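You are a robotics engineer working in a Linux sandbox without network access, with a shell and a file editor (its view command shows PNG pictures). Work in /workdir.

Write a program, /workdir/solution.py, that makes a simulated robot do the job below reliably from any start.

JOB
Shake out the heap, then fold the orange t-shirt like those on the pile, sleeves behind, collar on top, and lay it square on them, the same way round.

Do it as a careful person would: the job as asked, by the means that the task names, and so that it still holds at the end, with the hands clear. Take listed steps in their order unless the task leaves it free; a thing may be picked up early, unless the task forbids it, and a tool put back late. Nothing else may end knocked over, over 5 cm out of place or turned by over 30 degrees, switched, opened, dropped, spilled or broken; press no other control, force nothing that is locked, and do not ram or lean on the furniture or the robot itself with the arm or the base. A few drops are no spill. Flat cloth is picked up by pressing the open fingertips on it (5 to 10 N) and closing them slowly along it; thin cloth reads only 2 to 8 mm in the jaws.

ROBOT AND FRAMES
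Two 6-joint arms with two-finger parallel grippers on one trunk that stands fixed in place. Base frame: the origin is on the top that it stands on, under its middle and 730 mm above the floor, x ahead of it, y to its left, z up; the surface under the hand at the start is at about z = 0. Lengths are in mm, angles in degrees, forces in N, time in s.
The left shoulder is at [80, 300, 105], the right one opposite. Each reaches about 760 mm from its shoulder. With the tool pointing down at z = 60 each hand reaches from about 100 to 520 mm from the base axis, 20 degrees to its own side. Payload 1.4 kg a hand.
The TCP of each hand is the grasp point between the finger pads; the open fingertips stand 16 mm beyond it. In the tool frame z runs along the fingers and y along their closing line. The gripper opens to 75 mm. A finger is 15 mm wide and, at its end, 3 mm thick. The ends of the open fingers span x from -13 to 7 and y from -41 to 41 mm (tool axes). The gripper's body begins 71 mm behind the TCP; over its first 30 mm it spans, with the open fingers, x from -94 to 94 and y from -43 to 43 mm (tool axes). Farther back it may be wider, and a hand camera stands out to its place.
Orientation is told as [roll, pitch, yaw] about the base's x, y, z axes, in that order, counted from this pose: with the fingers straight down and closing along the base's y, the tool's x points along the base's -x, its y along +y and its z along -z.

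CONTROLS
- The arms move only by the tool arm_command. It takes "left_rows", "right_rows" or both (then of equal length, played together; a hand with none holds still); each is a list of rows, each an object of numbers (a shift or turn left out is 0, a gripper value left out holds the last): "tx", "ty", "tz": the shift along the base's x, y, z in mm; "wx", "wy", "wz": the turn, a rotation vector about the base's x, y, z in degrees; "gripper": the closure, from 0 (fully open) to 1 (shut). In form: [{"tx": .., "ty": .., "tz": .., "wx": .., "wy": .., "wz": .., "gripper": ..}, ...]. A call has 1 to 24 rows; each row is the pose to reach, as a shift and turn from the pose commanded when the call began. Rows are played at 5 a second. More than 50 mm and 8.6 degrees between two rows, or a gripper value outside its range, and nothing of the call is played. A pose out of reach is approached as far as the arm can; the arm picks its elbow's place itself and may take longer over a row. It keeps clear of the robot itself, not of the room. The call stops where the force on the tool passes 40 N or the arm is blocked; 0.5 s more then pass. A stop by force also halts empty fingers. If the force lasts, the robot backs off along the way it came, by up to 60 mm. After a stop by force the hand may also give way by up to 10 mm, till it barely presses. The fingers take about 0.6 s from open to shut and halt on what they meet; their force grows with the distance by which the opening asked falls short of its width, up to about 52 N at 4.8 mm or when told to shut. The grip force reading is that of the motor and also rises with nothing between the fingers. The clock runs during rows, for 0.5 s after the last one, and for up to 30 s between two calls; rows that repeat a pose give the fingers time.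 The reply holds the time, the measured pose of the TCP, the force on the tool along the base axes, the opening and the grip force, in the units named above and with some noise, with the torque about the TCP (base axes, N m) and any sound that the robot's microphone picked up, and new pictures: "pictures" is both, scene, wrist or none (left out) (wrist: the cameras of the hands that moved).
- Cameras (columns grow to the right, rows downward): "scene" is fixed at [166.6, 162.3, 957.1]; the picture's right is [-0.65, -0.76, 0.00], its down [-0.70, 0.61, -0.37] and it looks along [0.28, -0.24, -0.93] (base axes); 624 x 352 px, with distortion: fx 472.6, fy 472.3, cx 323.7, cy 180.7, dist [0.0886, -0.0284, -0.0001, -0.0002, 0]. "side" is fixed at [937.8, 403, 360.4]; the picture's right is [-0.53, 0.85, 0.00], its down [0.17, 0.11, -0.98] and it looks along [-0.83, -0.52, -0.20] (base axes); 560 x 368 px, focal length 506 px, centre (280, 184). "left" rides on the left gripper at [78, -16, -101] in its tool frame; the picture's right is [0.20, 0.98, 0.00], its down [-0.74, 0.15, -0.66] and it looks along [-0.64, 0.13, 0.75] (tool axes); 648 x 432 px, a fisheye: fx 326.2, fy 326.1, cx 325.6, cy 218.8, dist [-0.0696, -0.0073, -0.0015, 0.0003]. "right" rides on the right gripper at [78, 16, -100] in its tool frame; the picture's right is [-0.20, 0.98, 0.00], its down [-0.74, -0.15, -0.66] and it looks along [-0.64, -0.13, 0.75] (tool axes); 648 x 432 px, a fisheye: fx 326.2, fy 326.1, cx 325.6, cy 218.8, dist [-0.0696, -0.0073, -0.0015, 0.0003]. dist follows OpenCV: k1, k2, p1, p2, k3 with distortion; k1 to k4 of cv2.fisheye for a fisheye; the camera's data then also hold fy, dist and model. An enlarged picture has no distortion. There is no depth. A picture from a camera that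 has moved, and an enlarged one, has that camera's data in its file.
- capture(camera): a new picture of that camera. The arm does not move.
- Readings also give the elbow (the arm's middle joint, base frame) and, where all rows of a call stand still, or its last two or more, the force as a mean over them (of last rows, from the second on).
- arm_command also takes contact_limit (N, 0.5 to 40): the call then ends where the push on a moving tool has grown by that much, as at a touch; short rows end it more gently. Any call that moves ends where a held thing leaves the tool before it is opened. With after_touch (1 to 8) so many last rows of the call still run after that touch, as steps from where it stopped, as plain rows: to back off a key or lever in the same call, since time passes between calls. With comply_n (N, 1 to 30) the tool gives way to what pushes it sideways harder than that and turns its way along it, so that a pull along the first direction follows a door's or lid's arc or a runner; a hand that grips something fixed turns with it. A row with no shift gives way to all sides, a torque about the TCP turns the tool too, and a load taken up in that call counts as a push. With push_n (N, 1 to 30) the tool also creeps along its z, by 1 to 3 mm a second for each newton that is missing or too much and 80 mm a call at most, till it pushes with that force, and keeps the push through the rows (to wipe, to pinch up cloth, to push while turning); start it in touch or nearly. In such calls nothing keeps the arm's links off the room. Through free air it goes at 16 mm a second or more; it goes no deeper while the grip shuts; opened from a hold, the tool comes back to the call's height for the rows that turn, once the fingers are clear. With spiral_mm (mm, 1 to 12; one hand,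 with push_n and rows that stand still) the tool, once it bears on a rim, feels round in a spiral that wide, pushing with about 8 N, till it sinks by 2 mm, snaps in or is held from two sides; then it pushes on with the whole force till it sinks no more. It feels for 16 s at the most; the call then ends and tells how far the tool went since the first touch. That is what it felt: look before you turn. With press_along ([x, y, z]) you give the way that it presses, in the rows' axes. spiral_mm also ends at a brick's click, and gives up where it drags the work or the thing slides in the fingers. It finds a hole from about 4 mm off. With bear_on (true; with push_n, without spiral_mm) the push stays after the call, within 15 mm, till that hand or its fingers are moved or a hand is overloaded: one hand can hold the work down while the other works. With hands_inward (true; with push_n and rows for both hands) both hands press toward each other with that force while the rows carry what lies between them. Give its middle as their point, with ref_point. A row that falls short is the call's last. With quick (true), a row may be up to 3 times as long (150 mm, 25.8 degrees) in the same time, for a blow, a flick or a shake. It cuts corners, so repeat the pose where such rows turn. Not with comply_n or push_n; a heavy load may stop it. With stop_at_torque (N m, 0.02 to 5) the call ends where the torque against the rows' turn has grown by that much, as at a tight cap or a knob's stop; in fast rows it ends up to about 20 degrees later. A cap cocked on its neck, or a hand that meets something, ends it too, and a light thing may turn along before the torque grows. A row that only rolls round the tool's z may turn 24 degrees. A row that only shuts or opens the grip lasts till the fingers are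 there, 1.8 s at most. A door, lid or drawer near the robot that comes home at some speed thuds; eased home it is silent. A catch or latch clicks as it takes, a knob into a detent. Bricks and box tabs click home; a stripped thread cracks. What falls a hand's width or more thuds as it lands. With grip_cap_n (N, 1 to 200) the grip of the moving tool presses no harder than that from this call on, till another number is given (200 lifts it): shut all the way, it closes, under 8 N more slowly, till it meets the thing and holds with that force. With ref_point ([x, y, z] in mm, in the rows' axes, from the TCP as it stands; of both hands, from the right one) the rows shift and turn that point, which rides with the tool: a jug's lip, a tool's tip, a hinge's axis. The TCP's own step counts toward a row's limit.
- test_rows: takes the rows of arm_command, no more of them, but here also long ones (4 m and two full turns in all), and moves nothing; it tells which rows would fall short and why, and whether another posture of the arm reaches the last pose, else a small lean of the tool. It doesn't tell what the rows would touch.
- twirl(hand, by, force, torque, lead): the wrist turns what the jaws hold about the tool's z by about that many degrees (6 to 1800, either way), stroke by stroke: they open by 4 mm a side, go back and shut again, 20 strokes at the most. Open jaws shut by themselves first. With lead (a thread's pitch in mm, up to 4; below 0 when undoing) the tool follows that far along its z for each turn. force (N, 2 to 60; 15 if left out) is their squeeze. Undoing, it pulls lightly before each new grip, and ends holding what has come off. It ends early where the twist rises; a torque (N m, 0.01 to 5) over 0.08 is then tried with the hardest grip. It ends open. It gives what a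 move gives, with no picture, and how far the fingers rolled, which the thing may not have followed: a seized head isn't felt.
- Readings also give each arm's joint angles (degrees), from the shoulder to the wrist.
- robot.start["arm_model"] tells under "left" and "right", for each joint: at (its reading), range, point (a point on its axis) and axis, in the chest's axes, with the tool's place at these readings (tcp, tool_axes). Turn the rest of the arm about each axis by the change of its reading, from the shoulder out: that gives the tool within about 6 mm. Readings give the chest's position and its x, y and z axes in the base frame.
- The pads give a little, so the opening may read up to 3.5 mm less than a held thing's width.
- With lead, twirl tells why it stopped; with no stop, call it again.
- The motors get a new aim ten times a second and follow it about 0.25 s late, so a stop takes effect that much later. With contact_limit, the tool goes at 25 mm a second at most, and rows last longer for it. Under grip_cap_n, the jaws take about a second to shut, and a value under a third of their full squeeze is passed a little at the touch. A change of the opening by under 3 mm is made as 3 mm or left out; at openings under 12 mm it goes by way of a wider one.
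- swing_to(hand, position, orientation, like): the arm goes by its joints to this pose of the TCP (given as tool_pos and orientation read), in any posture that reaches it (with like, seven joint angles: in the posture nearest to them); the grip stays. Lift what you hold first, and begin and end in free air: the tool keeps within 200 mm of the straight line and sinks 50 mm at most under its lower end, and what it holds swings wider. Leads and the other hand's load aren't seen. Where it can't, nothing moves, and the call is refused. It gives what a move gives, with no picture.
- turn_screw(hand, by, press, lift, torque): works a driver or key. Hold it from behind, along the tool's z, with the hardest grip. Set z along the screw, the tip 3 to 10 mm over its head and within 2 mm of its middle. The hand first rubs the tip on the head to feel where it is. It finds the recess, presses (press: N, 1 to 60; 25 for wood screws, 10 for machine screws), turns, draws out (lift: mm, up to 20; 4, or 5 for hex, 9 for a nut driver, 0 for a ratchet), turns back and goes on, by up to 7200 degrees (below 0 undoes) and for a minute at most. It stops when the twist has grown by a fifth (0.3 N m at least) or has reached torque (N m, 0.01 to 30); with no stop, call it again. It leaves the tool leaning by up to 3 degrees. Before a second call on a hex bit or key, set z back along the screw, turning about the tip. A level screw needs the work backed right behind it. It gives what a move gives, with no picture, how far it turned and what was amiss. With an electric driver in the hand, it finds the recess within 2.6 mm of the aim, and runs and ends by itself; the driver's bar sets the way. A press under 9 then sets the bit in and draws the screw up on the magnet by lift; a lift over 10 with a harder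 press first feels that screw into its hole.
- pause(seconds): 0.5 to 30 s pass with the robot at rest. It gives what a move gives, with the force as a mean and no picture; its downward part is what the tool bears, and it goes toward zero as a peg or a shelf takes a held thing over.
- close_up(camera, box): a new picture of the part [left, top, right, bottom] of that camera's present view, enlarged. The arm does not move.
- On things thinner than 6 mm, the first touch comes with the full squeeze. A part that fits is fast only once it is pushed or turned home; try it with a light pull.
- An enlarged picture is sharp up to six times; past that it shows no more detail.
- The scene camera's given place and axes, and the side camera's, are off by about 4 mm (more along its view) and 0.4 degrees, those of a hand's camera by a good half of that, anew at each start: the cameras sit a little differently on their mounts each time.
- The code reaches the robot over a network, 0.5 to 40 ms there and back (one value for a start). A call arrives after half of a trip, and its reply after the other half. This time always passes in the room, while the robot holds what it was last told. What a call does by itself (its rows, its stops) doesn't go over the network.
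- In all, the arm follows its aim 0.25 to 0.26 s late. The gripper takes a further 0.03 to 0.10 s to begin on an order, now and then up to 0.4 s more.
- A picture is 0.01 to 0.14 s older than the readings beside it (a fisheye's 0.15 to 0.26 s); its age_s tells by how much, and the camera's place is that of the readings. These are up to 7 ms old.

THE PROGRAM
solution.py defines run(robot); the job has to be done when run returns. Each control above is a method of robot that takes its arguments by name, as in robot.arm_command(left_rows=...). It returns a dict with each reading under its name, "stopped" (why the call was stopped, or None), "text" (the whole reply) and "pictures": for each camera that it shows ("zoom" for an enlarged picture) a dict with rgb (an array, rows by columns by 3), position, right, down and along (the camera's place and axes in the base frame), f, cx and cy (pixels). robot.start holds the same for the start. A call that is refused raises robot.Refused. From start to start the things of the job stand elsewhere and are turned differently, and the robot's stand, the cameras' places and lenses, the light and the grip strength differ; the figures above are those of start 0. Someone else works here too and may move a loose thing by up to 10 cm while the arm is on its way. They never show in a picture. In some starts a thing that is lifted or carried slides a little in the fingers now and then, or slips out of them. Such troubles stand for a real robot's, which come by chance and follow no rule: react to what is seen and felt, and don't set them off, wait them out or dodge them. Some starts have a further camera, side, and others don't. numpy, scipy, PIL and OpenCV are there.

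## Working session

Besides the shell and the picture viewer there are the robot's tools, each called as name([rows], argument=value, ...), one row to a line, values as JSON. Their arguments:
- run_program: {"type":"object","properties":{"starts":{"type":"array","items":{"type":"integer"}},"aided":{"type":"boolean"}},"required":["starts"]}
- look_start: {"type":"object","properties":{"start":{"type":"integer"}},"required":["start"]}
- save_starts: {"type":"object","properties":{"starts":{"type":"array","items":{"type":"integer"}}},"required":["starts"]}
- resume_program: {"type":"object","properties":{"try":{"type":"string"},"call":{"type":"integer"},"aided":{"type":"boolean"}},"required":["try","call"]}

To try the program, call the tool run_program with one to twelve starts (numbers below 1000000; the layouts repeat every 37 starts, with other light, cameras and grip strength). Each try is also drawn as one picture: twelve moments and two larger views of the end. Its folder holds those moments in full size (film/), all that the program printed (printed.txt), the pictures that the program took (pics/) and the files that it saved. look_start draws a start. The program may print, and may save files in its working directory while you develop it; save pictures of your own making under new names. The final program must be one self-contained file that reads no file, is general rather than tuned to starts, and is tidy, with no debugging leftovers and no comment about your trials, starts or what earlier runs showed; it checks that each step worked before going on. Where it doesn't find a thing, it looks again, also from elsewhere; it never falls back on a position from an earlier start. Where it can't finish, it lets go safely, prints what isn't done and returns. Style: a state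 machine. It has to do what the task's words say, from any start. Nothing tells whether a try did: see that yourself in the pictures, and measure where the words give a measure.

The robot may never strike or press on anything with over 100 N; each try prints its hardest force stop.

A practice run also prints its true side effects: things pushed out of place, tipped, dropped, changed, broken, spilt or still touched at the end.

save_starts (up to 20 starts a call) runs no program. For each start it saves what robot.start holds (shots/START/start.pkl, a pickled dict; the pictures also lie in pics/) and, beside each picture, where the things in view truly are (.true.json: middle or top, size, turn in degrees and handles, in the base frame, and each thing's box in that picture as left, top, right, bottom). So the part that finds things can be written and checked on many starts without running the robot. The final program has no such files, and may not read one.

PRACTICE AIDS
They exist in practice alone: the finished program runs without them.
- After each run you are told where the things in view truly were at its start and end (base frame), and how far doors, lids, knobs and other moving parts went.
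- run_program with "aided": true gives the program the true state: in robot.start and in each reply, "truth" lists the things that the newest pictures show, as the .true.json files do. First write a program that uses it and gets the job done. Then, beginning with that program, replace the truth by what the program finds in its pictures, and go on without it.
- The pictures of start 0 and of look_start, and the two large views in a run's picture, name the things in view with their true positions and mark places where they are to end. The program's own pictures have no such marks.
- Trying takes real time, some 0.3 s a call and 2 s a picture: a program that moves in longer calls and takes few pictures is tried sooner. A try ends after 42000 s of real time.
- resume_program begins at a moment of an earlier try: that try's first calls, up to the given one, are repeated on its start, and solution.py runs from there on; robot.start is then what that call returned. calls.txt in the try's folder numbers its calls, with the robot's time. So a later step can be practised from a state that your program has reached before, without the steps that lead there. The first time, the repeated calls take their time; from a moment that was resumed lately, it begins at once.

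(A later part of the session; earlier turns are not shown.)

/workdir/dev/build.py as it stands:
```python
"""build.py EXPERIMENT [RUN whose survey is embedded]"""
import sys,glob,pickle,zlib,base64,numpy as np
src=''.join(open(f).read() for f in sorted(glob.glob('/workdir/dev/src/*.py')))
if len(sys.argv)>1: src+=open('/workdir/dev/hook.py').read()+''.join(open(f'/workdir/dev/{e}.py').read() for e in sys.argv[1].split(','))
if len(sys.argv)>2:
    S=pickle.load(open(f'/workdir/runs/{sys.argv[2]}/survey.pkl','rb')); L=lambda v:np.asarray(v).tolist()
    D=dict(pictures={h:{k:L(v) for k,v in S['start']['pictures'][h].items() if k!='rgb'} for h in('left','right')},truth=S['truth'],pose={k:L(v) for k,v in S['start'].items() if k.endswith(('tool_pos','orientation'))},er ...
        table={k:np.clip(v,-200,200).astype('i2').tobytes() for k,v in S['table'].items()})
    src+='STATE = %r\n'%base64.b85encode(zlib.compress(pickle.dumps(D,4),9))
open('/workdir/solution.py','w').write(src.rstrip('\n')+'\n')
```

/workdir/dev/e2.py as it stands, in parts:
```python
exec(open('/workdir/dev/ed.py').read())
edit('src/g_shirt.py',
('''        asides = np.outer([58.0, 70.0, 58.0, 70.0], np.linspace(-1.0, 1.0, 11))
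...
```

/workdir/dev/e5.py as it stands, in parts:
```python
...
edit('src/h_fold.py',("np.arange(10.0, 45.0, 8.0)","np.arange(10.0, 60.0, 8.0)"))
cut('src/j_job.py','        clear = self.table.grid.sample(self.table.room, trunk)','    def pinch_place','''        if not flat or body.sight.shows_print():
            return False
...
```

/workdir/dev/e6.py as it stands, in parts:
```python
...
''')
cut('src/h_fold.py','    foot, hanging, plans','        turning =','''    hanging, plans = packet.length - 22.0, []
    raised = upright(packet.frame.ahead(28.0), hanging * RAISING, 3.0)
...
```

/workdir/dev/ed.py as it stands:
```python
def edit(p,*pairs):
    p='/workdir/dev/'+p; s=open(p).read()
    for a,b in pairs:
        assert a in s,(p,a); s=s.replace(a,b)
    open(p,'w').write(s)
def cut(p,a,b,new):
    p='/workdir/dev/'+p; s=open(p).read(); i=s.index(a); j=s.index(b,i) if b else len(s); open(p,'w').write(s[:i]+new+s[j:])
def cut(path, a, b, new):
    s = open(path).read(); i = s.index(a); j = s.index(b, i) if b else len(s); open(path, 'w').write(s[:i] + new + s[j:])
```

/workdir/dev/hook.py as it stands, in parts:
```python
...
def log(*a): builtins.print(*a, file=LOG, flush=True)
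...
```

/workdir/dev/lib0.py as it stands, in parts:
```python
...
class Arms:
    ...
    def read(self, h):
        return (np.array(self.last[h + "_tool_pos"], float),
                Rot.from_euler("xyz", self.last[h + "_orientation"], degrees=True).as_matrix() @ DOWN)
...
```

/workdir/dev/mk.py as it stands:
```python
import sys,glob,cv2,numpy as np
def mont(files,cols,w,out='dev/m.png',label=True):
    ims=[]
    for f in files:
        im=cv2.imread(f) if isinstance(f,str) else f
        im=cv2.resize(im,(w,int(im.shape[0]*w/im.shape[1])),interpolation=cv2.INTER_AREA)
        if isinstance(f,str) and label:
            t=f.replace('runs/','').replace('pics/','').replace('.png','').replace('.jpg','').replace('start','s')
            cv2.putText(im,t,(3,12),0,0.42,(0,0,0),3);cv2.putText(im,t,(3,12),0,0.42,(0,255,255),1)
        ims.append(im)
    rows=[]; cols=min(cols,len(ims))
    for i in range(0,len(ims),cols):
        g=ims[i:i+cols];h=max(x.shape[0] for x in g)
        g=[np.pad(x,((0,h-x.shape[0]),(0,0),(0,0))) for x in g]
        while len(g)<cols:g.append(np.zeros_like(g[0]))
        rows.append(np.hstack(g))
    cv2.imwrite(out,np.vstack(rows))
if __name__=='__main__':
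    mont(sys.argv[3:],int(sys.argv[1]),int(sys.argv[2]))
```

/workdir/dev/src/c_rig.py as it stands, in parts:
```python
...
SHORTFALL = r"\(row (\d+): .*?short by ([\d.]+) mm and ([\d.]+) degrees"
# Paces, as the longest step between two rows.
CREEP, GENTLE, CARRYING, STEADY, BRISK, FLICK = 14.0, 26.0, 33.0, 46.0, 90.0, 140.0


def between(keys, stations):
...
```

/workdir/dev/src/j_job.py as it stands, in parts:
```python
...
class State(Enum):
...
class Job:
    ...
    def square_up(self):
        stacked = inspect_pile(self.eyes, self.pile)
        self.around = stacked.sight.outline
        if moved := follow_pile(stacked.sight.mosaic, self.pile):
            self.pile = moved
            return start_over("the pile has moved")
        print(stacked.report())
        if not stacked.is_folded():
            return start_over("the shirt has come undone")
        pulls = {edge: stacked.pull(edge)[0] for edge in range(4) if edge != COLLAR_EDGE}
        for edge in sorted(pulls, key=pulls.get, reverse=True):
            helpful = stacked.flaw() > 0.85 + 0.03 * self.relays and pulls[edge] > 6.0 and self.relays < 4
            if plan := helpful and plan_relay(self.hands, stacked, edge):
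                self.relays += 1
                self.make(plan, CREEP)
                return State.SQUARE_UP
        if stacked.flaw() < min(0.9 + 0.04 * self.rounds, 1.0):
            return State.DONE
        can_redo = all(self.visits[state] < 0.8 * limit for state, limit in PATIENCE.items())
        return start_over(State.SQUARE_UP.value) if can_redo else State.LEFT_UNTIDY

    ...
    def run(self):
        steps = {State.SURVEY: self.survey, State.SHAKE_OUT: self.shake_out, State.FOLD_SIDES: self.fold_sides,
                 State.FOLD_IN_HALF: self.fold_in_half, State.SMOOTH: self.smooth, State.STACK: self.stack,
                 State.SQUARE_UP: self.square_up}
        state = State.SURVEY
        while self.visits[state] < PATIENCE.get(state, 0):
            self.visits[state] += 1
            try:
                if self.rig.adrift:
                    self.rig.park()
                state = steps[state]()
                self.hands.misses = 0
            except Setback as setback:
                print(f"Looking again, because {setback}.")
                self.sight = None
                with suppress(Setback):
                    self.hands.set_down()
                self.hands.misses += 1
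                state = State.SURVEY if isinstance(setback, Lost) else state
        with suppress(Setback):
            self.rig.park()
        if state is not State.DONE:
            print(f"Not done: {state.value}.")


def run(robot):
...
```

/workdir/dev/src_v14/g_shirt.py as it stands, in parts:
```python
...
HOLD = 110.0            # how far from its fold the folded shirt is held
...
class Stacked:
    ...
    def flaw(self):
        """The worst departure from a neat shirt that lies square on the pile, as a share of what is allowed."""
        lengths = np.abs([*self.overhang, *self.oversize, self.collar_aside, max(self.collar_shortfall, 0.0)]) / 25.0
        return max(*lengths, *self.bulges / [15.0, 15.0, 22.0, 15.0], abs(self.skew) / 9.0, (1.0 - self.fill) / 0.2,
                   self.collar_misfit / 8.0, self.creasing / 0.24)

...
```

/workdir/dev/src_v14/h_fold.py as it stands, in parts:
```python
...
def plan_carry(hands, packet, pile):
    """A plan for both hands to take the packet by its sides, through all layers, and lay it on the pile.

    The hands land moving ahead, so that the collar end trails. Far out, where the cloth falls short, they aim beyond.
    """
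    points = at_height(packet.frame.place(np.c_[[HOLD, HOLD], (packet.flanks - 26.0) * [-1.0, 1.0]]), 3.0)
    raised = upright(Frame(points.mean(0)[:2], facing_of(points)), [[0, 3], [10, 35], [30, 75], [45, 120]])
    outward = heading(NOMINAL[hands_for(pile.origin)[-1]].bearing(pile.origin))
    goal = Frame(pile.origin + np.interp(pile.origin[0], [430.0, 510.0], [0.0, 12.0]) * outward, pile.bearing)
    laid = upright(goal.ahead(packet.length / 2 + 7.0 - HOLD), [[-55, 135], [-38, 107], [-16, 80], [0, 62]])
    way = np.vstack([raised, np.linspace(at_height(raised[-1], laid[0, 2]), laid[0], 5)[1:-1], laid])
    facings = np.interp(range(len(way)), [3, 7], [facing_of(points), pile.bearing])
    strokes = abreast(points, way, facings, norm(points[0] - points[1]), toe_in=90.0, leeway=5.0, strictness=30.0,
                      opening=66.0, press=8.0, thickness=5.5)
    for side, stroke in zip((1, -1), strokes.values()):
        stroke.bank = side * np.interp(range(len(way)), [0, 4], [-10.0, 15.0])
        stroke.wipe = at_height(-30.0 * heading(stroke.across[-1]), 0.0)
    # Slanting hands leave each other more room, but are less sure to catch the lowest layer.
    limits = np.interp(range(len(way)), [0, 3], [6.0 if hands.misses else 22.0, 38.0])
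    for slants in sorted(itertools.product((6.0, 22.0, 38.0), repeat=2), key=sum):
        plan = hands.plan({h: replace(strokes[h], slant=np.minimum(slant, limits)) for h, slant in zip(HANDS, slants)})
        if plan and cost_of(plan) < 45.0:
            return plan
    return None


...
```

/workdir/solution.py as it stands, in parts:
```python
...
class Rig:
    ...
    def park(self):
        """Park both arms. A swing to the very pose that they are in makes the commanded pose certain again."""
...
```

```bash
cd /workdir; cat dev/t47.py; ls runs/096_start270/ | tr '\n' ' '; ls runs/096_start270/film; python3 dev/mk.py 3 520 $(for s in 270 294 278; do ls runs/096_start$s/v*.jpg | tail -1; done) $(for s in 270 294 278; do ls runs/096_start$s/p*_scene.jpg | tail -1; done)
```

```text
exec(open('/workdir/dev/t41.py').read().split("if __name__=='__main__':\n  ims")[0])
ims=[]
def crease(k):
    s=k.sight; m=s.mosaic; u=k.pile.local(s.grid.points)[...,0]; near=-114-k.overhang[2]
    zone=(s.depth>14)&(u>near+62)&(depth_in(s.printed(),2.)<-8); out=[]
    for t,d in zip(m.tints,m.details):
        z=zone&(d>0)&(depth_in(is_orange(t-[.04,0,0]),2.)>8)
        if z.sum()<.6*zone.sum(): continue
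        g=cv2.GaussianBlur(t[...,0].astype('f4'),(0,0),1.); b=cv2.morphologyEx(g,cv2.MORPH_BLACKHAT,disc(7)); out.append(np.percentile(b[z],99))
    return R0(np.array(out)*100)
cnt={}
for run,n,pile,top_z in landings(sys.argv[1:]):
    cnt[run]=cnt.get(run,0)+1
    if run[:3] in('075','080') and cnt[run]>1: continue
    k,D=stacked(run,n,pile); m=k.sight.mosaic; i=m.details[:,k.sight.mask].mean(1).argmax()
    ims.append(label(upright_pic(m.tints[i],m.grid,pile,135),f'{run[:3]}_{run[9:]} {n} z{top_z} f%.2f'%k.flaw(),f'{R0(k.overhang)} b{R0(k.bulges)}'.replace(' ',''),'cr %.2f fill %.2f'%(k.creasing,k.fill)))
sheet(ims,6)
calls.txt film film.png log.txt look00.pkl look01.pkl look02.pkl look03.pkl look04.pkl look05.pkl look06.pkl look07.pkl look08.pkl look09.pkl look10.pkl look11.pkl p00_scene.jpg p00_side.jpg pics printed.txt solution.py survey.pkl v00.jpg v01.jpg v02.jpg v03.jpg v04.jpg v05.jpg v06.jpg v07.jpg v08.jpg v09.jpg v10.jpg v11.jpg 00_0s.png
01_24s.png
02_48s.png
03_67s.png
04_90s.png
05_118s.png
06_151s.png
07_195s.png
08_243s.png
09_290s.png
10_362s.png
11_408s.png
```

View /workdir/dev/m.png

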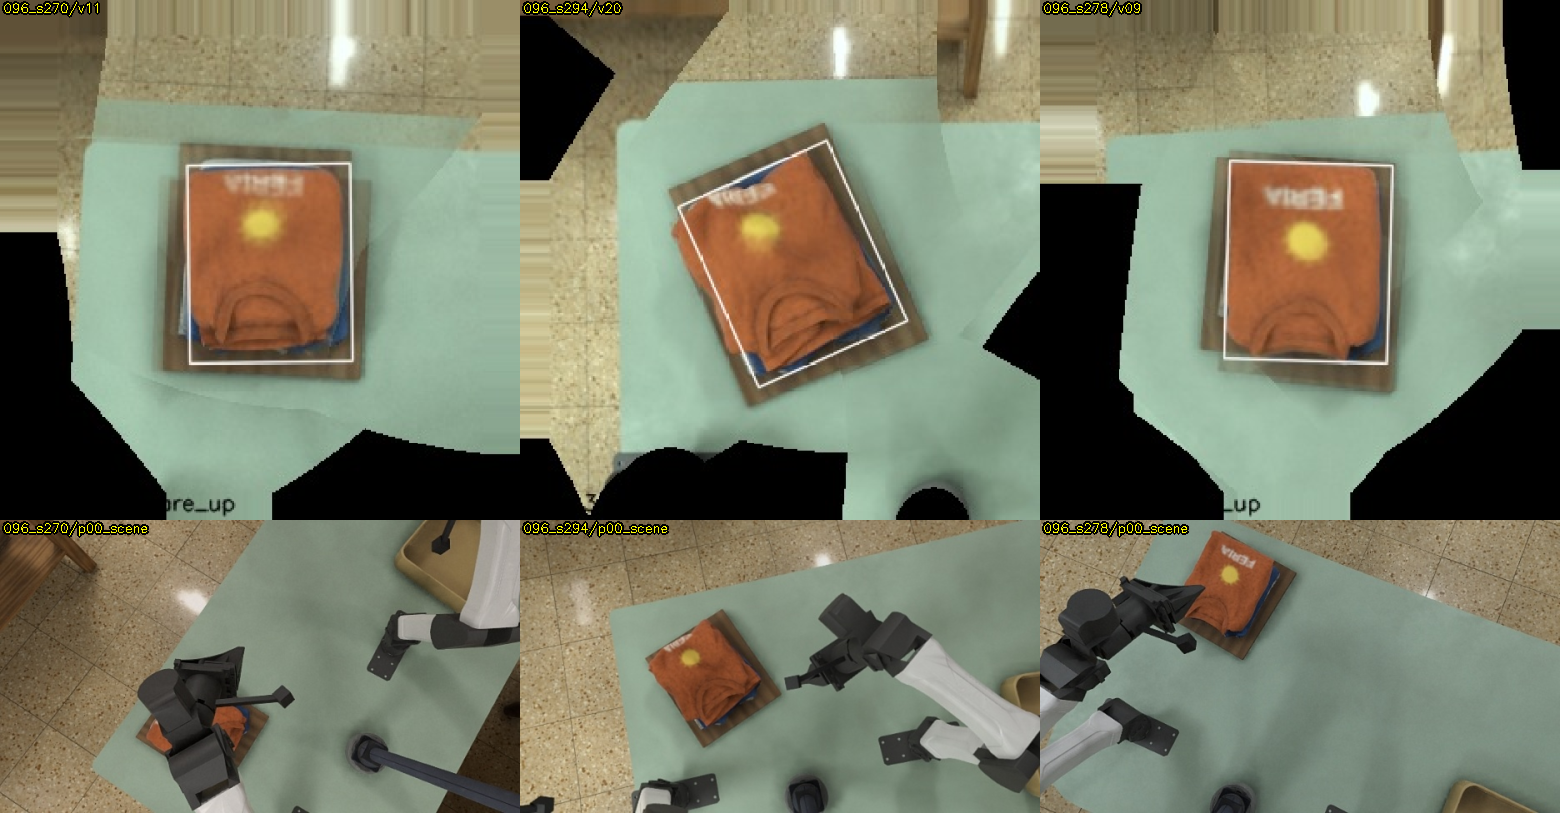

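```bash
cd /workdir/dev; cat > /tmp/e3.py <<'EOF'
from ed import *
edit('src/g_shirt.py',('self.collar_aside, max(self.collar_shortfall, 0.0)])','self.collar_aside, self.collar_shortfall])'))
edit('src/h_fold.py',('[430.0, 510.0], [0.0, 12.0]','[480.0, 515.0], [-7.0, 11.0]'),('packet.length / 2 + 7.0 - HOLD','packet.length / 2 + 12.0 - HOLD'))
edit('src/j_job.py',('0.85 + 0.03 * self.relays','0.88 + 0.02 * self.relays'))
EOF
PYTHONPATH=. python3 /tmp/e3.py; cat tfake.py | head -30; cat t57.py | head -30; echo; cat t58.py | head -30; awk 'length>120' src/*.py
```

```text
import sys,os; sys.path.insert(0,'/workdir/dev'); from fake import *
os.chdir('/tmp/w'); exec(compile(open('/workdir/solution.py').read(),'/workdir/solution.py','exec'))
def rect(t): return np.array(t['centre'][:2])+np.array([[1,1],[1,-1],[-1,-1],[-1,1]])*t['size'][:2]/2@turn(2,t['yaw'])[:2,:2].T
s=int(sys.argv[1]); f=Painter(globals(),s,[]); T={t['name']:t for t in f.start['truth']}; o=T['orange t-shirt']; shirt=np.array(o['corners'])[:,:2]
if len(sys.argv)>2:
    H=np.array([[0,150],[245,145],[225,195],[320,235],[375,150],[400,55],[390,0]],float); shirt=np.vstack([H,H[::-1]*[1,-1]])+[190,-200]
    o.update(own_corners=[[130,-100,0],[130,-400,0],[450,-15,0],[450,-485,0]],neck=[520,-250,0],lies_open=1)
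f.polys=[([[-150,420],[650,420],[650,-800],[-150,-800]],(140,168,146)),(rect(T['linen board']),(120,95,70)),(rect(T['small wash basket']),(170,150,100)),(shirt,(170,90,55))]
for k in PATIENCE: PATIENCE[k]=3
run(f); print("".join(l[:200] for l in open("log.txt") if not l.startswith(("  #","LOOK"))))
__name__='x'; exec(open('/workdir/dev/t6.py').read()); __name__='__main__'
import re,os
cases=[]
for d in sorted(glob.glob('/workdir/runs/0[789][509]_*/log.txt')):
    pk=pl=None
    for l in open(d):
        if m:=re.match(r'PACKET \[(-?\d+), (-?\d+)\] (\S+) \[(\d+)',l): pk=pk or [float(x) for x in m.groups()]
        if m:=re.match(r'PILE \[(-?\d+), (-?\d+)\] (\S+)',l): pl=[float(x) for x in m.groups()]
    if pk and pl and pl[0]>220 and os.path.exists(d.replace('log.txt','survey.pkl')): cases.append((d.split('/')[-2],pk,pl))
def one(c):
    run,pk,pl=c; H=hands_of(run); g=Frame(np.array(pk[:2]),pk[2]); pile=Frame(np.array(pl[:2]),pl[2]); out=[]
    for fl in (96.,90.,84.,78.):
        p=plan_carry(H,Packet(None,g,226.,2*fl,np.array([fl,fl])),pile)
        out.append(p and ([int(np.max(p[h].stroke.slant)) for h in HANDS],int(cost_of(p))))
    f=plan_ferry(H,Packet(None,g,226.,2*fl,np.array([fl,fl])),pile)
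    print(run,pk[:3],pl,out,brief(f),flush=True)
import multiprocessing as mp
with mp.Pool(2) as p: p.map(one,cases,1)

__name__='x'; exec(open('/workdir/dev/t6.py').read()); __name__='__main__'
C=[(226,(296,168,129.),(-118,262,92.)),(228,(410,-177,214.1),(122,-528,172.6)),(239,(438,-144,210.9),(198,-554,179.3)),(239,(396,-58,240.1),(197,-554,178.2)),(247,(375,107,133.8),(-152,180,148.)),(247,(407,113,143.8),(-152,180,148.)),(252,(408,96,142.7),(-172,158,139.6)),(254,(312,68,165.6),(-62,478,58.1))]
def one(c):
    s,pk,pl=c; H=hands_of(f'095_start{s}'); g=Frame(np.array(pk[:2]),pk[2]); pile=Frame(np.array(pl[:2]),pl[2]); t=time.time()
    p=plan_ferry(H,Packet(None,g,226.,180.,np.array([88,88.])),pile)
    r=p and next(iter(p.values())); print(s,brief(p),p and (R0(pile.local(r.stroke.way[-1])),r.stroke.way[-1,2]),'%.0fs'%(time.time()-t),flush=True)
import multiprocessing as mp
with mp.Pool(2) as p: p.map(one,C,1)
```

```bash
cd /workdir/dev; mkdir -p /tmp/w; python3 build.py trace,x1; timeout 400 python3 tfake.py 0 1 2>&1 | tail -15; cat > /tmp/tf.py <<'EOF'
import re,numpy as np,pickle
exec(open('/workdir/solution.py').read().split('# ======== DEV')[0])
for t in ["left hand out of reach, approached as far as the arm can: row 1 (row 1: the arm can't take that pose from this posture; short by 0.0 mm and 4.0 degrees)\nright hand out of reach, approached as far as the arm can: row 6 (row 6: joint 4 at its end (1 is at the shoulder); short by 54.0 mm and 11.0 degrees)","nothing"]:
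    s=np.array(re.findall(SHORTFALL,t),float).reshape(-1,3); print(s,(s[:,1:]>[4,6]).any(),int(s[:,0].min(initial=np.int64(12))))
EOF
python3 /tmp/tf.py; grep -n "" ../runs/096_start291/calls.txt | sed -n 92,99p | cut -c1-200
```

```text
Not done: the shirt's sides are not folded in.
PILE [430, 169] 16.8 ('truth at', [1, 0], 1.2)
STATE survey -> SHAKE_OUT call 80 t 82 real 6 cpu 8.3
BODY [190, -199] 0 len 391 k 2.0 [149, 147, 147, 146, 192, 216, 234] [151, 149, 147, 148, 196, 218, 236]
STATE shake_out -> FOLD_SIDES call 88 t 94 real 9 cpu 2.6
BODY [190, -199] 0 len 391 k 2.0 [149, 147, 147, 146, 192, 216, 234] [151, 149, 147, 148, 196, 218, 236]
PINCH [('r', (-15, 0, 0), (-15, 0, 0), 0.5)] [15]
SETBACK fold_sides the shirt clings to a finger
BODY [190, -199] 0 len 389 k 2.0 [149, 147, 147, 146, 192, 214, 232] [149, 147, 145, 146, 194, 216, 234]
PINCH [('r', (0, 0, 0), (0, 0, 0), 0.3)] [0]
SETBACK fold_sides the shirt clings to a finger
BODY [190, -199] 0 len 389 k 2.0 [149, 147, 147, 146, 192, 214, 232] [149, 147, 145, 146, 194, 216, 234]
PINCH [('r', (0, 0, 0), (0, 0, 0), 0.3)] [0]
SETBACK fold_sides the shirt clings to a finger

[[ 1.  0.  4.]
 [ 6. 54. 11.]] True 1
[] False 12
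92:92 109.2 s arm_command
93:93 110.0 s arm_command
94:94 110.8 s arm_command
95:95 116.6 s arm_command
96:96 118.1 s arm_command
97:97 119.5 s arm_command
98:98 121.1 s arm_command
99:99 122.1 s pause
```

```bash
cd /workdir/dev; sed -e "s/0\[789\]\[509\]_/09[56]_/" -e "s/(96.,90.,84.,78.)/(92.,84.)/" -e "s/^    f=plan_ferry.*/    f=None/" t57.py > t60.py; timeout 500 python3 t60.py | cut -c1-160
```

```text
095_start229 [373.0, -177.0, 197.6] [370.0, 153.0, 1.4] [([6, 6], 12), ([6, 6], 12)] None
095_start222 [444.0, -247.0, 199.9] [433.0, 171.0, 18.5] [([22, 6], 13), ([22, 6], 13)] None
095_start231 [364.0, -67.0, 171.5] [348.0, 276.0, 0.1] [([6, 6], 9), ([6, 6], 8)] None
095_start244 [364.0, -236.0, 209.4] [406.0, 84.0, -30.9] [([22, 6], 0), ([22, 6], 4)] None
095_start232 [430.0, -227.0, 230.3] [517.0, 103.0, 4.6] [None, ([22, 6], 13)] None
095_start255 [460.0, -243.0, 206.8] [514.0, 145.0, -12.0] [([22, 6], 17), ([22, 6], 24)] None
096_start267 [418.0, -229.0, 196.7] [424.0, 156.0, 8.9] [([22, 6], 0), ([22, 6], 0)] None
096_start270 [402.0, -216.0, 187.1] [397.0, 145.0, 0.8] [([6, 6], 7), ([6, 6], 11)] None
096_start272 [438.0, -166.0, 216.0] [480.0, 205.0, -23.3] [([6, 6], 24), ([22, 6], 6)] None
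096_start278 [447.0, -129.0, 219.3] [461.0, 241.0, -1.7] [([6, 6], 17), ([6, 6], 17)] None
096_start280 [426.0, -223.0, 207.7] [443.0, 194.0, 7.8] [([22, 6], 12), ([22, 6], 15)] None
096_start283 [435.0, -189.0, 202.2] [464.0, 233.0, 13.4] [([6, 6], 26), ([6, 6], 32)] None
096_start293 [411.0, -166.0, 215.7] [483.0, 174.0, -12.3] [([6, 6], 18), ([6, 6], 26)] None
096_start294 [382.0, -209.0, 193.4] [326.0, 159.0, 24.1] [([6, 6], 14), ([6, 6], 16)] None
```

```bash
cd /workdir/dev; cat > /tmp/e4.py <<'EOF'
from ed import *
edit('src/j_job.py',
('''                if self.rig.adrift:
                    self.rig.park()
                state = steps[state]()
''','''                state = steps[state]()
'''),
('''                state = State.SURVEY if isinstance(setback, Lost) else state
        with suppress(Setback):
            self.rig.park()
''','''                state = State.SURVEY if isinstance(setback, Lost) else state
            if self.rig.adrift:
                with suppress(Setback):
                    self.rig.park()
        with suppress(Setback):
            self.rig.park()
'''))
EOF
PYTHONPATH=. python3 /tmp/e4.py; python3 build.py trace,x1; timeout 400 python3 tfake.py 0 1 2>&1 | tail -4; python3 build.py; cp -r src src_v15; cd ..; python3 -c "import solution; print('ok')"; python3 -m pyflakes solution.py 2>/dev/null; wc solution.py; grep -n "open(\|truth\|pickle" solution.py; rm -rf __pycache__
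```

```text
BODY [190, -199] 0 len 389 k 2.0 [149, 147, 147, 146, 192, 214, 232] [149, 147, 145, 146, 194, 216, 234]
PINCH [('r', (0, 0, 0), (0, 0, 0), 0.3)] [0]
SETBACK fold_sides the shirt clings to a finger

ok
 1921 11480 97947 solution.py
```

run_program(starts=[300,301,302,303,304,305,306,307,308,309,310,311], aided=false)

```text
start 300: the program ran to its end; ended at 573 s after 312 calls; force stops 0; side effects: none; picture: runs/097_start300/film.png
truly, at the start (base frame, mm): orange t-shirt middle [255.0, 156.0, 32.0], its own corners (two of the hem, then the upper outer ends) [[212.0, 168.0, 2.0], [274.0, 172.0, 1.0], [353.0, 175.0, 1.0], [231.0, 95.0, 1.0]], the middle of its top edge [286.0, 172.0, 51.0], 19% lying open; small wash basket middle [625.0, -77.0, 33.0], turned 165.0 degrees
truly, at the end (base frame, mm): orange t-shirt middle [-115.0, 277.0, 67.0], its own corners (two of the hem, then the upper outer ends) [[-75.0, 199.0, 51.0], [-129.0, 231.0, 65.0], [-102.0, 222.0, 83.0], [-46.0, 286.0, 50.0]], the middle of its top edge [-115.0, 182.0, 51.0], 25% lying open
The shirt's edges lie -0, 0, 0, 7 mm beyond the pile's and its collar -7 mm aside; its worst flaw is 86% of what is allowed.

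start 301: the program ran to its end; ended at 388 s after 234 calls; force stops 0; side effects: none; picture: runs/097_start301/film.png
truly, at the start (base frame, mm): orange t-shirt middle [389.0, -195.0, 32.0], its own corners (two of the hem, then the upper outer ends) [[406.0, -154.0, 2.0], [402.0, -216.0, 1.0], [396.0, -294.0, 1.0], [331.0, -164.0, 1.0]], the middle of its top edge [401.0, -228.0, 51.0], 19% lying open; folded blue t-shirt middle [483.0, 217.0, 39.0], turned 100.0 degrees; folded white t-shirt middle [481.0, 220.0, 18.0], turned 98.0 degrees; linen board middle [483.0, 222.0, 4.0], turned 99.0 degrees; small wash basket middle [118.0, -566.0, 33.0], turned 85.0 degrees; mould divider board middle [357.0, -6.0, -189.0], turned 84.0 degrees
truly, at the end (base frame, mm): orange t-shirt middle [498.0, 210.0, 65.0], its own corners (two of the hem, then the upper outer ends) [[420.0, 196.0, 63.0], [442.0, 230.0, 62.0], [482.0, 167.0, 68.0], [509.0, 184.0, 64.0]], the middle of its top edge [387.0, 177.0, 51.0], 25% lying open; small wash basket middle [118.0, -566.0, 33.0], turned 85.0 degrees
The shirt's edges lie -3, -17, 7, 5 mm beyond the pile's and its collar -4 mm aside; its worst flaw is 68% of what is allowed.

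start 302: the program ran to its end; ended at 961 s after 507 calls; force stops 0; side effects: none; picture: runs/097_start302/film.png
truly, at the start (base frame, mm): orange t-shirt middle [189.0, -123.0, 31.0], its own corners (two of the hem, then the upper outer ends) [[122.0, -125.0, 2.0], [177.0, -120.0, 2.0], [223.0, -217.0, 1.0], [133.0, -47.0, 1.0]], the middle of its top edge [292.0, -132.0, 2.0], 21% lying open; small wash basket middle [439.0, 245.0, 33.0], turned -86.0 degrees; folded blue t-shirt middle [125.0, -533.0, 39.0], turned -98.0 degrees; folded white t-shirt middle [122.0, -546.0, 18.0], turned -101.0 degrees; linen board middle [123.0, -537.0, 4.0], turned -99.0 degrees
truly, at the end (base frame, mm): orange t-shirt middle [106.0, -556.0, 65.0], its own corners (two of the hem, then the upper outer ends) [[160.0, -575.0, 54.0], [125.0, -597.0, 57.0], [190.0, -564.0, 58.0], [110.0, -523.0, 71.0]], the middle of its top edge [214.0, -554.0, 51.0], 27% lying open; folded blue t-shirt middle [125.0, -532.0, 39.0], turned -98.0 degrees; folded white t-shirt middle [122.0, -546.0, 18.0], turned -100.0 degrees; linen board middle [123.0, -537.0, 4.0], turned -99.0 degrees
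Starting over, because the folded shirt (208 by 178 mm) is not like the others.
The shirt's edges lie -3, 12, 7, 2 mm beyond the pile's and its collar -9 mm aside; its worst flaw is 94% of what is allowed.
The shirt's edges lie 5, 9, 5, 0 mm beyond the pile's and its collar -5 mm aside; its worst flaw is 91% of what is allowed.
The shirt's edges lie 3, 22, 8, -19 mm beyond the pile's and its collar 1 mm aside; its worst flaw is 88% of what is allowed.

start 303: the program ran to its end; ended at 958 s after 492 calls; force stops 0; side effects: none; picture: runs/097_start303/film.png
truly, at the start (base frame, mm): orange t-shirt middle [300.0, -231.0, 32.0], its own corners (two of the hem, then the upper outer ends) [[285.0, -273.0, 2.0], [286.0, -210.0, 1.0], [289.0, -132.0, 1.0], [360.0, -259.0, 1.0]], the middle of its top edge [287.0, -198.0, 51.0], 20% lying open; folded blue t-shirt middle [372.0, 154.0, 39.0], turned 90.0 degrees; folded white t-shirt middle [371.0, 161.0, 18.0], turned 88.0 degrees; linen board middle [373.0, 159.0, 4.0], turned 89.0 degrees; clogged disc pack middle [298.0, -375.0, -181.0], turned 87.0 degrees; filter spares board middle [298.0, -375.0, -191.0], turned 87.0 degrees; cross divider middle [363.0, -84.0, -159.0], turned 87.0 degrees; grooved mould side middle [217.0, -488.0, -167.0], turned 177.0 degrees; long divider middle [245.0, 47.0, -168.0], turned 177.0 degrees; grooved mould side middle [214.0, -543.0, -167.0], turned 177.0 degrees; mould divider board middle [241.0, -28.0, -189.0], turned 87.0 degrees
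truly, at the end (base frame, mm): orange t-shirt middle [390.0, 150.0, 64.0], its own corners (two of the hem, then the upper outer ends) [[308.0, 141.0, 62.0], [296.0, 169.0, 53.0], [377.0, 127.0, 67.0], [349.0, 172.0, 60.0]], the middle of its top edge [277.0, 163.0, 52.0], 25% lying open; small wash basket middle [42.0, -574.0, 33.0], turned 64.0 degrees
Looking again, because a hand is empty.
Starting over, because the folded shirt (189 by 178 mm) is not like the others.
The shirt's edges lie 1, -14, -4, 9 mm beyond the pile's and its collar 20 mm aside; its worst flaw is 80% of what is allowed.

start 304: the program ran to its end; ended at 461 s after 260 calls; force stops 0; side effects: none; picture: runs/097_start304/film.png
truly, at the start (base frame, mm): orange t-shirt middle [335.0, -212.0, 32.0], its own corners (two of the hem, then the upper outer ends) [[351.0, -170.0, 2.0], [348.0, -233.0, 1.0], [343.0, -311.0, 1.0], [276.0, -182.0, 1.0]], the middle of its top edge [347.0, -244.0, 51.0], 19% lying open; folded blue t-shirt middle [421.0, 155.0, 39.0], turned 98.0 degrees; folded white t-shirt middle [419.0, 157.0, 18.0], turned 95.0 degrees; linen board middle [422.0, 160.0, 4.0], turned 96.0 degrees
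truly, at the end (base frame, mm): orange t-shirt middle [438.0, 138.0, 67.0], its own corners (two of the hem, then the upper outer ends) [[369.0, 136.0, 62.0], [391.0, 158.0, 58.0], [404.0, 65.0, 82.0], [490.0, 105.0, 75.0]], the middle of its top edge [331.0, 103.0, 51.0], 24% lying open; small wash basket middle [54.0, -571.0, 33.0], turned 67.0 degrees
The shirt's edges lie -6, -15, 3, 12 mm beyond the pile's and its collar -9 mm aside; its worst flaw is 86% of what is allowed.

start 305: the program ran to its end; ended at 624 s after 333 calls; force stops 0; side effects: none; picture: runs/097_start305/film.png
truly, at the start (base frame, mm): orange t-shirt middle [333.0, -190.0, 32.0], its own corners (two of the hem, then the upper outer ends) [[322.0, -234.0, 2.0], [317.0, -171.0, 1.0], [311.0, -93.0, 1.0], [395.0, -212.0, 1.0]], the middle of its top edge [316.0, -160.0, 51.0], 20% lying open; folded blue t-shirt middle [343.0, 277.0, 39.0], turned 90.0 degrees; folded white t-shirt middle [344.0, 289.0, 18.0], turned 87.0 degrees; linen board middle [344.0, 282.0, 4.0], turned 88.0 degrees; small wash basket middle [63.0, -572.0, 33.0], turned 80.0 degrees
truly, at the end (base frame, mm): orange t-shirt middle [363.0, 270.0, 67.0], its own corners (two of the hem, then the upper outer ends) [[314.0, 245.0, 57.0], [328.0, 334.0, 65.0], [378.0, 244.0, 72.0], [341.0, 260.0, 66.0]], the middle of its top edge [251.0, 266.0, 51.0], 23% lying open; small wash basket middle [63.0, -572.0, 33.0], turned 80.0 degrees; folded blue t-shirt middle [343.0, 277.0, 39.0], turned 90.0 degrees; folded white t-shirt middle [344.0, 289.0, 18.0], turned 87.0 degrees
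The shirt's edges lie -8, -14, 0, -3 mm beyond the pile's and its collar -5 mm aside; its worst flaw is 72% of what is allowed.

start 306: the program ran to its end; ended at 3097 s after 1457 calls; force stops 0; side effects: none; picture: runs/097_start306/film.png
truly, at the start (base frame, mm): orange t-shirt middle [420.0, -312.0, 31.0], its own corners (two of the hem, then the upper outer ends) [[487.0, -319.0, 2.0], [431.0, -316.0, 2.0], [398.0, -214.0, 1.0], [466.0, -394.0, 1.0]], the middle of its top edge [319.0, -290.0, 2.0], 21% lying open; folded blue t-shirt middle [520.0, 101.0, 39.0], turned 93.0 degrees; folded white t-shirt middle [519.0, 104.0, 18.0], turned 90.0 degrees; linen board middle [521.0, 106.0, 4.0], turned 92.0 degrees
truly, at the end (base frame, mm): orange t-shirt middle [420.0, -290.0, 5.0], its own corners (two of the hem, then the upper outer ends) [[173.0, -272.0, 12.0], [382.0, -504.0, 7.0], [646.0, -386.0, 6.0], [371.0, -44.0, 8.0]], the middle of its top edge [575.0, -173.0, 2.0], 88% lying open; small wash basket middle [154.0, -661.0, 33.0], turned 73.0 degrees
Looking again, because a hand is empty.
Looking again, because the shirt clings to a finger.
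The shirt's edges lie 11, -0, -3, 33 mm beyond the pile's and its collar -16 mm aside; its worst flaw is 130% of what is allowed.
The shirt's edges lie 9, 29, 2, 26 mm beyond the pile's and its collar -11 mm aside; its worst flaw is 222% of what is allowed.
Starting over, because the shirt has come undone.
Looking again, because a hand is empty.
Starting over, because the folded shirt (234 by 208 mm) is not like the others.
Not done: the shirt is not shaken out flat.

start 307: the program ran to its end; ended at 575 s after 325 calls; force stops 0; side effects: none; picture: runs/097_start307/film.png
truly, at the start (base frame, mm): orange t-shirt middle [298.0, -248.0, 32.0], its own corners (two of the hem, then the upper outer ends) [[313.0, -206.0, 2.0], [312.0, -269.0, 1.0], [309.0, -347.0, 1.0], [238.0, -220.0, 1.0]], the middle of its top edge [311.0, -280.0, 51.0], 19% lying open; folded blue t-shirt middle [400.0, 144.0, 39.0], turned 88.0 degrees; folded white t-shirt middle [401.0, 152.0, 18.0], turned 86.0 degrees; linen board middle [402.0, 149.0, 4.0], turned 87.0 degrees; cross divider middle [380.0, -118.0, -159.0], turned 87.0 degrees; filter spares board middle [314.0, -408.0, -191.0], turned 87.0 degrees; grooved mould side middle [232.0, -521.0, -167.0], turned 177.0 degrees; mould divider board middle [258.0, -61.0, -189.0], turned 87.0 degrees; grooved mould side middle [229.0, -576.0, -167.0], turned 177.0 degrees
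truly, at the end (base frame, mm): orange t-shirt middle [422.0, 132.0, 65.0], its own corners (two of the hem, then the upper outer ends) [[346.0, 127.0, 64.0], [329.0, 145.0, 54.0], [430.0, 124.0, 59.0], [427.0, 57.0, 60.0]], the middle of its top edge [314.0, 115.0, 54.0], 26% lying open; small wash basket middle [14.0, -608.0, 33.0], turned 79.0 degrees
Looking again, because a hand is empty.
Looking again, because a hand is empty.
The shirt's edges lie 2, -12, -10, 16 mm beyond the pile's and its collar -7 mm aside; its worst flaw is 69% of what is allowed.

start 308: the program ran to its end; ended at 422 s after 252 calls; force stops 0; side effects: none; picture: runs/097_start308/film.png
truly, at the start (base frame, mm): orange t-shirt middle [347.0, -195.0, 32.0], its own corners (two of the hem, then the upper outer ends) [[361.0, -153.0, 2.0], [362.0, -215.0, 1.0], [362.0, -294.0, 1.0], [287.0, -169.0, 1.0]], the middle of its top edge [362.0, -227.0, 51.0], 19% lying open; folded blue t-shirt middle [388.0, 208.0, 39.0], turned 118.0 degrees; folded white t-shirt middle [386.0, 219.0, 18.0], turned 115.0 degrees; linen board middle [387.0, 213.0, 4.0], turned 117.0 degrees; small wash basket middle [109.0, -578.0, 33.0], turned 99.0 degrees
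truly, at the end (base frame, mm): orange t-shirt middle [406.0, 222.0, 65.0], its own corners (two of the hem, then the upper outer ends) [[335.0, 188.0, 58.0], [347.0, 205.0, 59.0], [429.0, 190.0, 75.0], [390.0, 189.0, 74.0]], the middle of its top edge [301.0, 169.0, 51.0], 25% lying open; small wash basket middle [109.0, -578.0, 33.0], turned 99.0 degrees
The shirt's edges lie 7, 2, -0, -12 mm beyond the pile's and its collar -2 mm aside; its worst flaw is 66% of what is allowed.

start 309: the program ran to its end; ended at 902 s after 501 calls; force stops 0; side effects: none; picture: runs/097_start309/film.png
truly, at the start (base frame, mm): orange t-shirt middle [435.0, -253.0, 31.0], its own corners (two of the hem, then the upper outer ends) [[502.0, -254.0, 2.0], [447.0, -255.0, 2.0], [406.0, -156.0, 1.0], [487.0, -331.0, 1.0]], the middle of its top edge [333.0, -238.0, 2.0], 21% lying open; folded blue t-shirt middle [473.0, 203.0, 39.0], turned 66.0 degrees; folded white t-shirt middle [479.0, 206.0, 18.0], turned 63.0 degrees; linen board middle [476.0, 207.0, 4.0], turned 65.0 degrees; small wash basket middle [151.0, -614.0, 33.0], turned 93.0 degrees
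truly, at the end (base frame, mm): orange t-shirt middle [480.0, 181.0, 65.0], its own corners (two of the hem, then the upper outer ends) [[423.0, 217.0, 56.0], [458.0, 195.0, 54.0], [421.0, 208.0, 73.0], [431.0, 145.0, 63.0]], the middle of its top edge [368.0, 225.0, 51.0], 26% lying open; small wash basket middle [151.0, -614.0, 33.0], turned 93.0 degrees
Looking again, because a hand has not caught all layers.
The shirt's edges lie 1, 21, -4, 7 mm beyond the pile's and its collar 4 mm aside; its worst flaw is 122% of what is allowed.
The shirt's edges lie -1, 21, -2, 1 mm beyond the pile's and its collar 18 mm aside; its worst flaw is 103% of what is allowed.
The shirt's edges lie 13, 18, -10, 14 mm beyond the pile's and its collar 5 mm aside; its worst flaw is 135% of what is allowed.
The shirt's edges lie 4, 23, -17, 9 mm beyond the pile's and its collar 22 mm aside; its worst flaw is 170% of what is allowed.
Starting over, because the shirt does not lie neatly on the pile.
The shirt's edges lie 4, -18, 12, 17 mm beyond the pile's and its collar 3 mm aside; its worst flaw is 79% of what is allowed.

start 310: the program ran to its end; ended at 463 s after 280 calls; force stops 0; side effects: none; picture: runs/097_start310/film.png
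truly, at the start (base frame, mm): orange t-shirt middle [361.0, -230.0, 31.0], its own corners (two of the hem, then the upper outer ends) [[294.0, -236.0, 2.0], [349.0, -228.0, 2.0], [400.0, -322.0, 1.0], [300.0, -158.0, 1.0]], the middle of its top edge [464.0, -233.0, 2.0], 21% lying open; folded blue t-shirt middle [412.0, 163.0, 39.0], turned 110.0 degrees; folded white t-shirt middle [410.0, 166.0, 18.0], turned 107.0 degrees; linen board middle [412.0, 168.0, 4.0], turned 109.0 degrees; small wash basket middle [176.0, -648.0, 33.0], turned 88.0 degrees
truly, at the end (base frame, mm): orange t-shirt middle [424.0, 171.0, 67.0], its own corners (two of the hem, then the upper outer ends) [[338.0, 143.0, 57.0], [362.0, 148.0, 57.0], [423.0, 174.0, 77.0], [452.0, 149.0, 59.0]], the middle of its top edge [324.0, 141.0, 54.0], 23% lying open; small wash basket middle [176.0, -648.0, 33.0], turned 88.0 degrees
Looking again, because a hand has not caught all layers.
The shirt's edges lie -9, -3, -8, -7 mm beyond the pile's and its collar -0 mm aside; its worst flaw is 80% of what is allowed.

start 311: the program ran to its end; ended at 384 s after 231 calls; force stops 0; side effects: none; picture: runs/097_start311/film.png
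truly, at the start (base frame, mm): orange t-shirt middle [311.0, -211.0, 31.0], its own corners (two of the hem, then the upper outer ends) [[378.0, -215.0, 2.0], [322.0, -214.0, 2.0], [285.0, -114.0, 1.0], [360.0, -291.0, 1.0]], the middle of its top edge [209.0, -193.0, 2.0], 21% lying open; folded blue t-shirt middle [393.0, 203.0, 39.0], turned 92.0 degrees; folded white t-shirt middle [391.0, 207.0, 18.0], turned 90.0 degrees; linen board middle [394.0, 208.0, 4.0], turned 91.0 degrees
truly, at the end (base frame, mm): orange t-shirt middle [411.0, 197.0, 66.0], its own corners (two of the hem, then the upper outer ends) [[323.0, 185.0, 68.0], [315.0, 208.0, 53.0], [424.0, 198.0, 64.0], [467.0, 156.0, 62.0]], the middle of its top edge [306.0, 184.0, 56.0], 25% lying open; small wash basket middle [-10.0, -589.0, 33.0], turned 82.0 degrees
The shirt's edges lie -4, -19, -17, 23 mm beyond the pile's and its collar -8 mm aside; its worst flaw is 106% of what is allowed.
The shirt's edges lie -7, 4, -11, -0 mm beyond the pile's and its collar -8 mm aside; its worst flaw is 72% of what is allowed.
```

```bash
cd /workdir; cp solution.py dev/solution_097.py; ls runs/097_start306 runs/097_start306/film; ls runs/097_start306/pics | wc -l; ls runs/097_start306/pics | tail -8; ls runs/097_start301/pics | tail -10; cat runs/097_start301/pics/$(ls runs/097_start301/pics | grep json | tail -1); tail -5 runs/097_start301/calls.txt
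```

```text
runs/097_start306:
calls.txt
film
film.png
pics
printed.txt
solution.py

runs/097_start306/film:
00_0s.png
01_72s.png
02_130s.png
03_281s.png
04_564s.png
05_781s.png
06_1083s.png
07_1336s.png
08_1825s.png
09_2491s.png
10_2771s.png
11_3097s.png
632
970_right.json
970_right.png
982_left.json
982_left.png
984_right.json
984_right.png
987_right.json
987_right.png
257_left.json
257_left.png
265_left.json
265_left.png
267_left.json
267_left.png
269_left.json
269_left.png
271_left.json
271_left.png
{"position": [435.9, 109.1, 353.7], "right": [-0.8009, -0.1152, -0.5875], "down": [-0.3237, 0.9089, 0.2629], "along": [0.5038, 0.4007, -0.7653], "f": 326.2, "cx": 325.6, "cy": 218.8, "fy": 326.1, "dist": [-0.0696, -0.0073, -0.0015, 0.0003], "model": "fisheye", "age_s": 0.205}230 384.6 s arm_command
231 384.6 s capture
232 386.0 s arm_command
233 386.0 s capture
234 388.1 s arm_command
```

View /workdir/runs/097_start306/film.png

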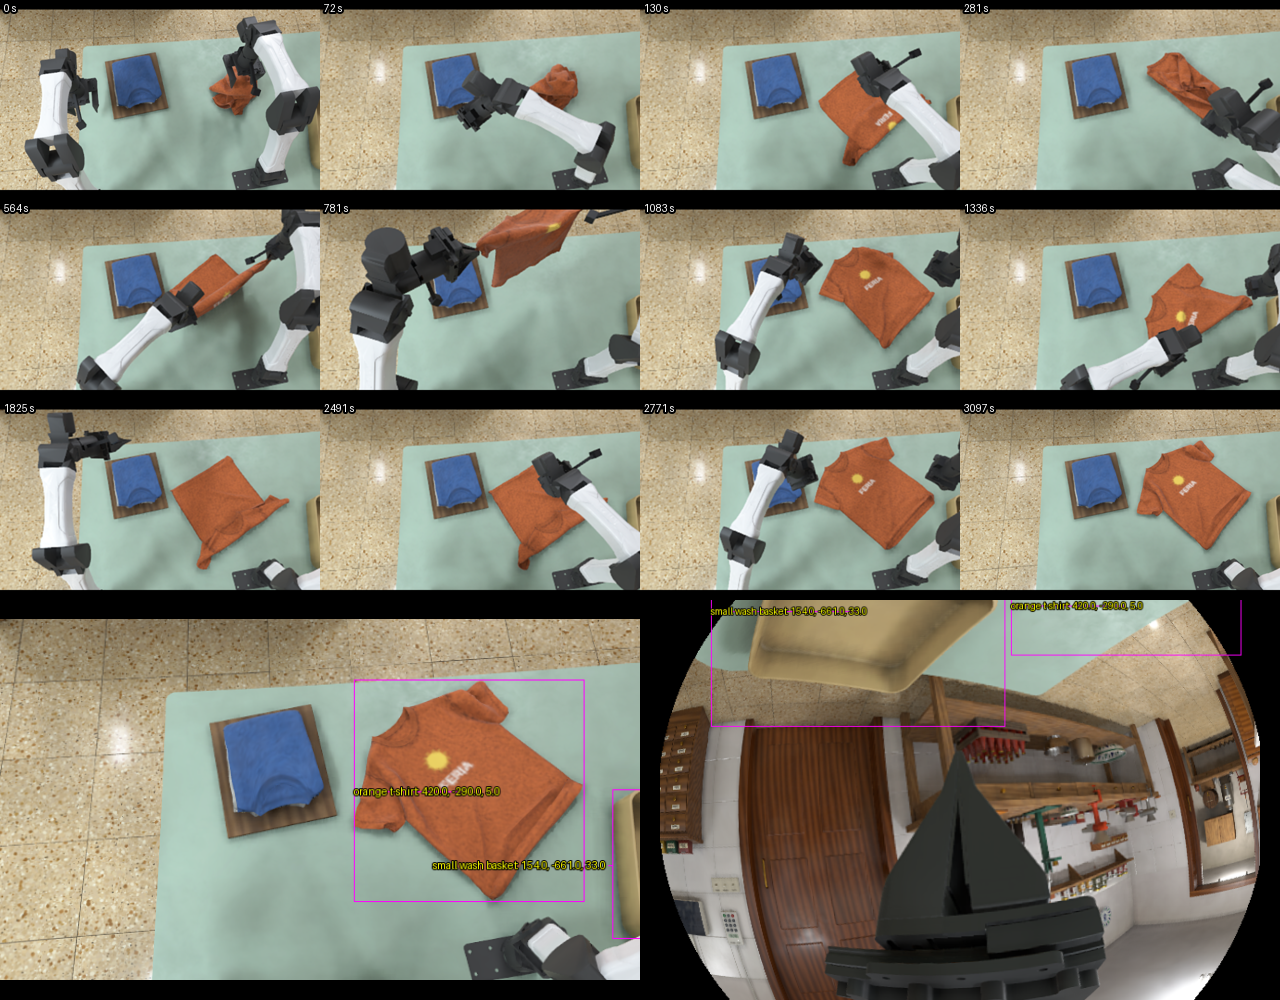

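```bash
cd /workdir; cat > dev/t61.py <<'EOF'
import sys,glob,cv2,numpy as np
ims=[]
for d in sorted(glob.glob(f'/workdir/runs/{sys.argv[1]}_start*')):
    im=cv2.imread(sorted(glob.glob(d+'/film/*.png'))[-1]); f=im.astype('f4')+4
    m=((np.log(f[...,2]/f[...,1])>.55)&(f[...,2]>130)).astype('u1'); m=cv2.morphologyEx(m,cv2.MORPH_OPEN,np.ones((5,5)))
    n,l,s,c=cv2.connectedComponentsWithStats(m); i=1+s[1:,4].argmax(); r=int(max(s[i,2:4])*.8)
    p=cv2.resize(cv2.getRectSubPix(im,(2*r,2*r),tuple(c[i])),(400,400),interpolation=cv2.INTER_CUBIC); cv2.putText(p,d[-3:],(4,18),0,.6,(0,0,0),2); ims.append(p)
while len(ims)%4: ims.append(0*ims[0])
cv2.imwrite('/workdir/dev/m.png',np.vstack([np.hstack(ims[i:i+4]) for i in range(0,len(ims),4)]))
EOF
python3 dev/t61.py 097
```

```text
Traceback (most recent call last):
  File "/workdir/dev/t61.py", line 6, in <module>
    n,l,s,c=cv2.connectedComponentsWithStats(m); i=1+s[1:,4].argmax(); r=int(max(s[i,2:4])*.8)
                                                     ~~~~~~~~~~~~~~^^
ValueError: attempt to get argmax of an empty sequence
```

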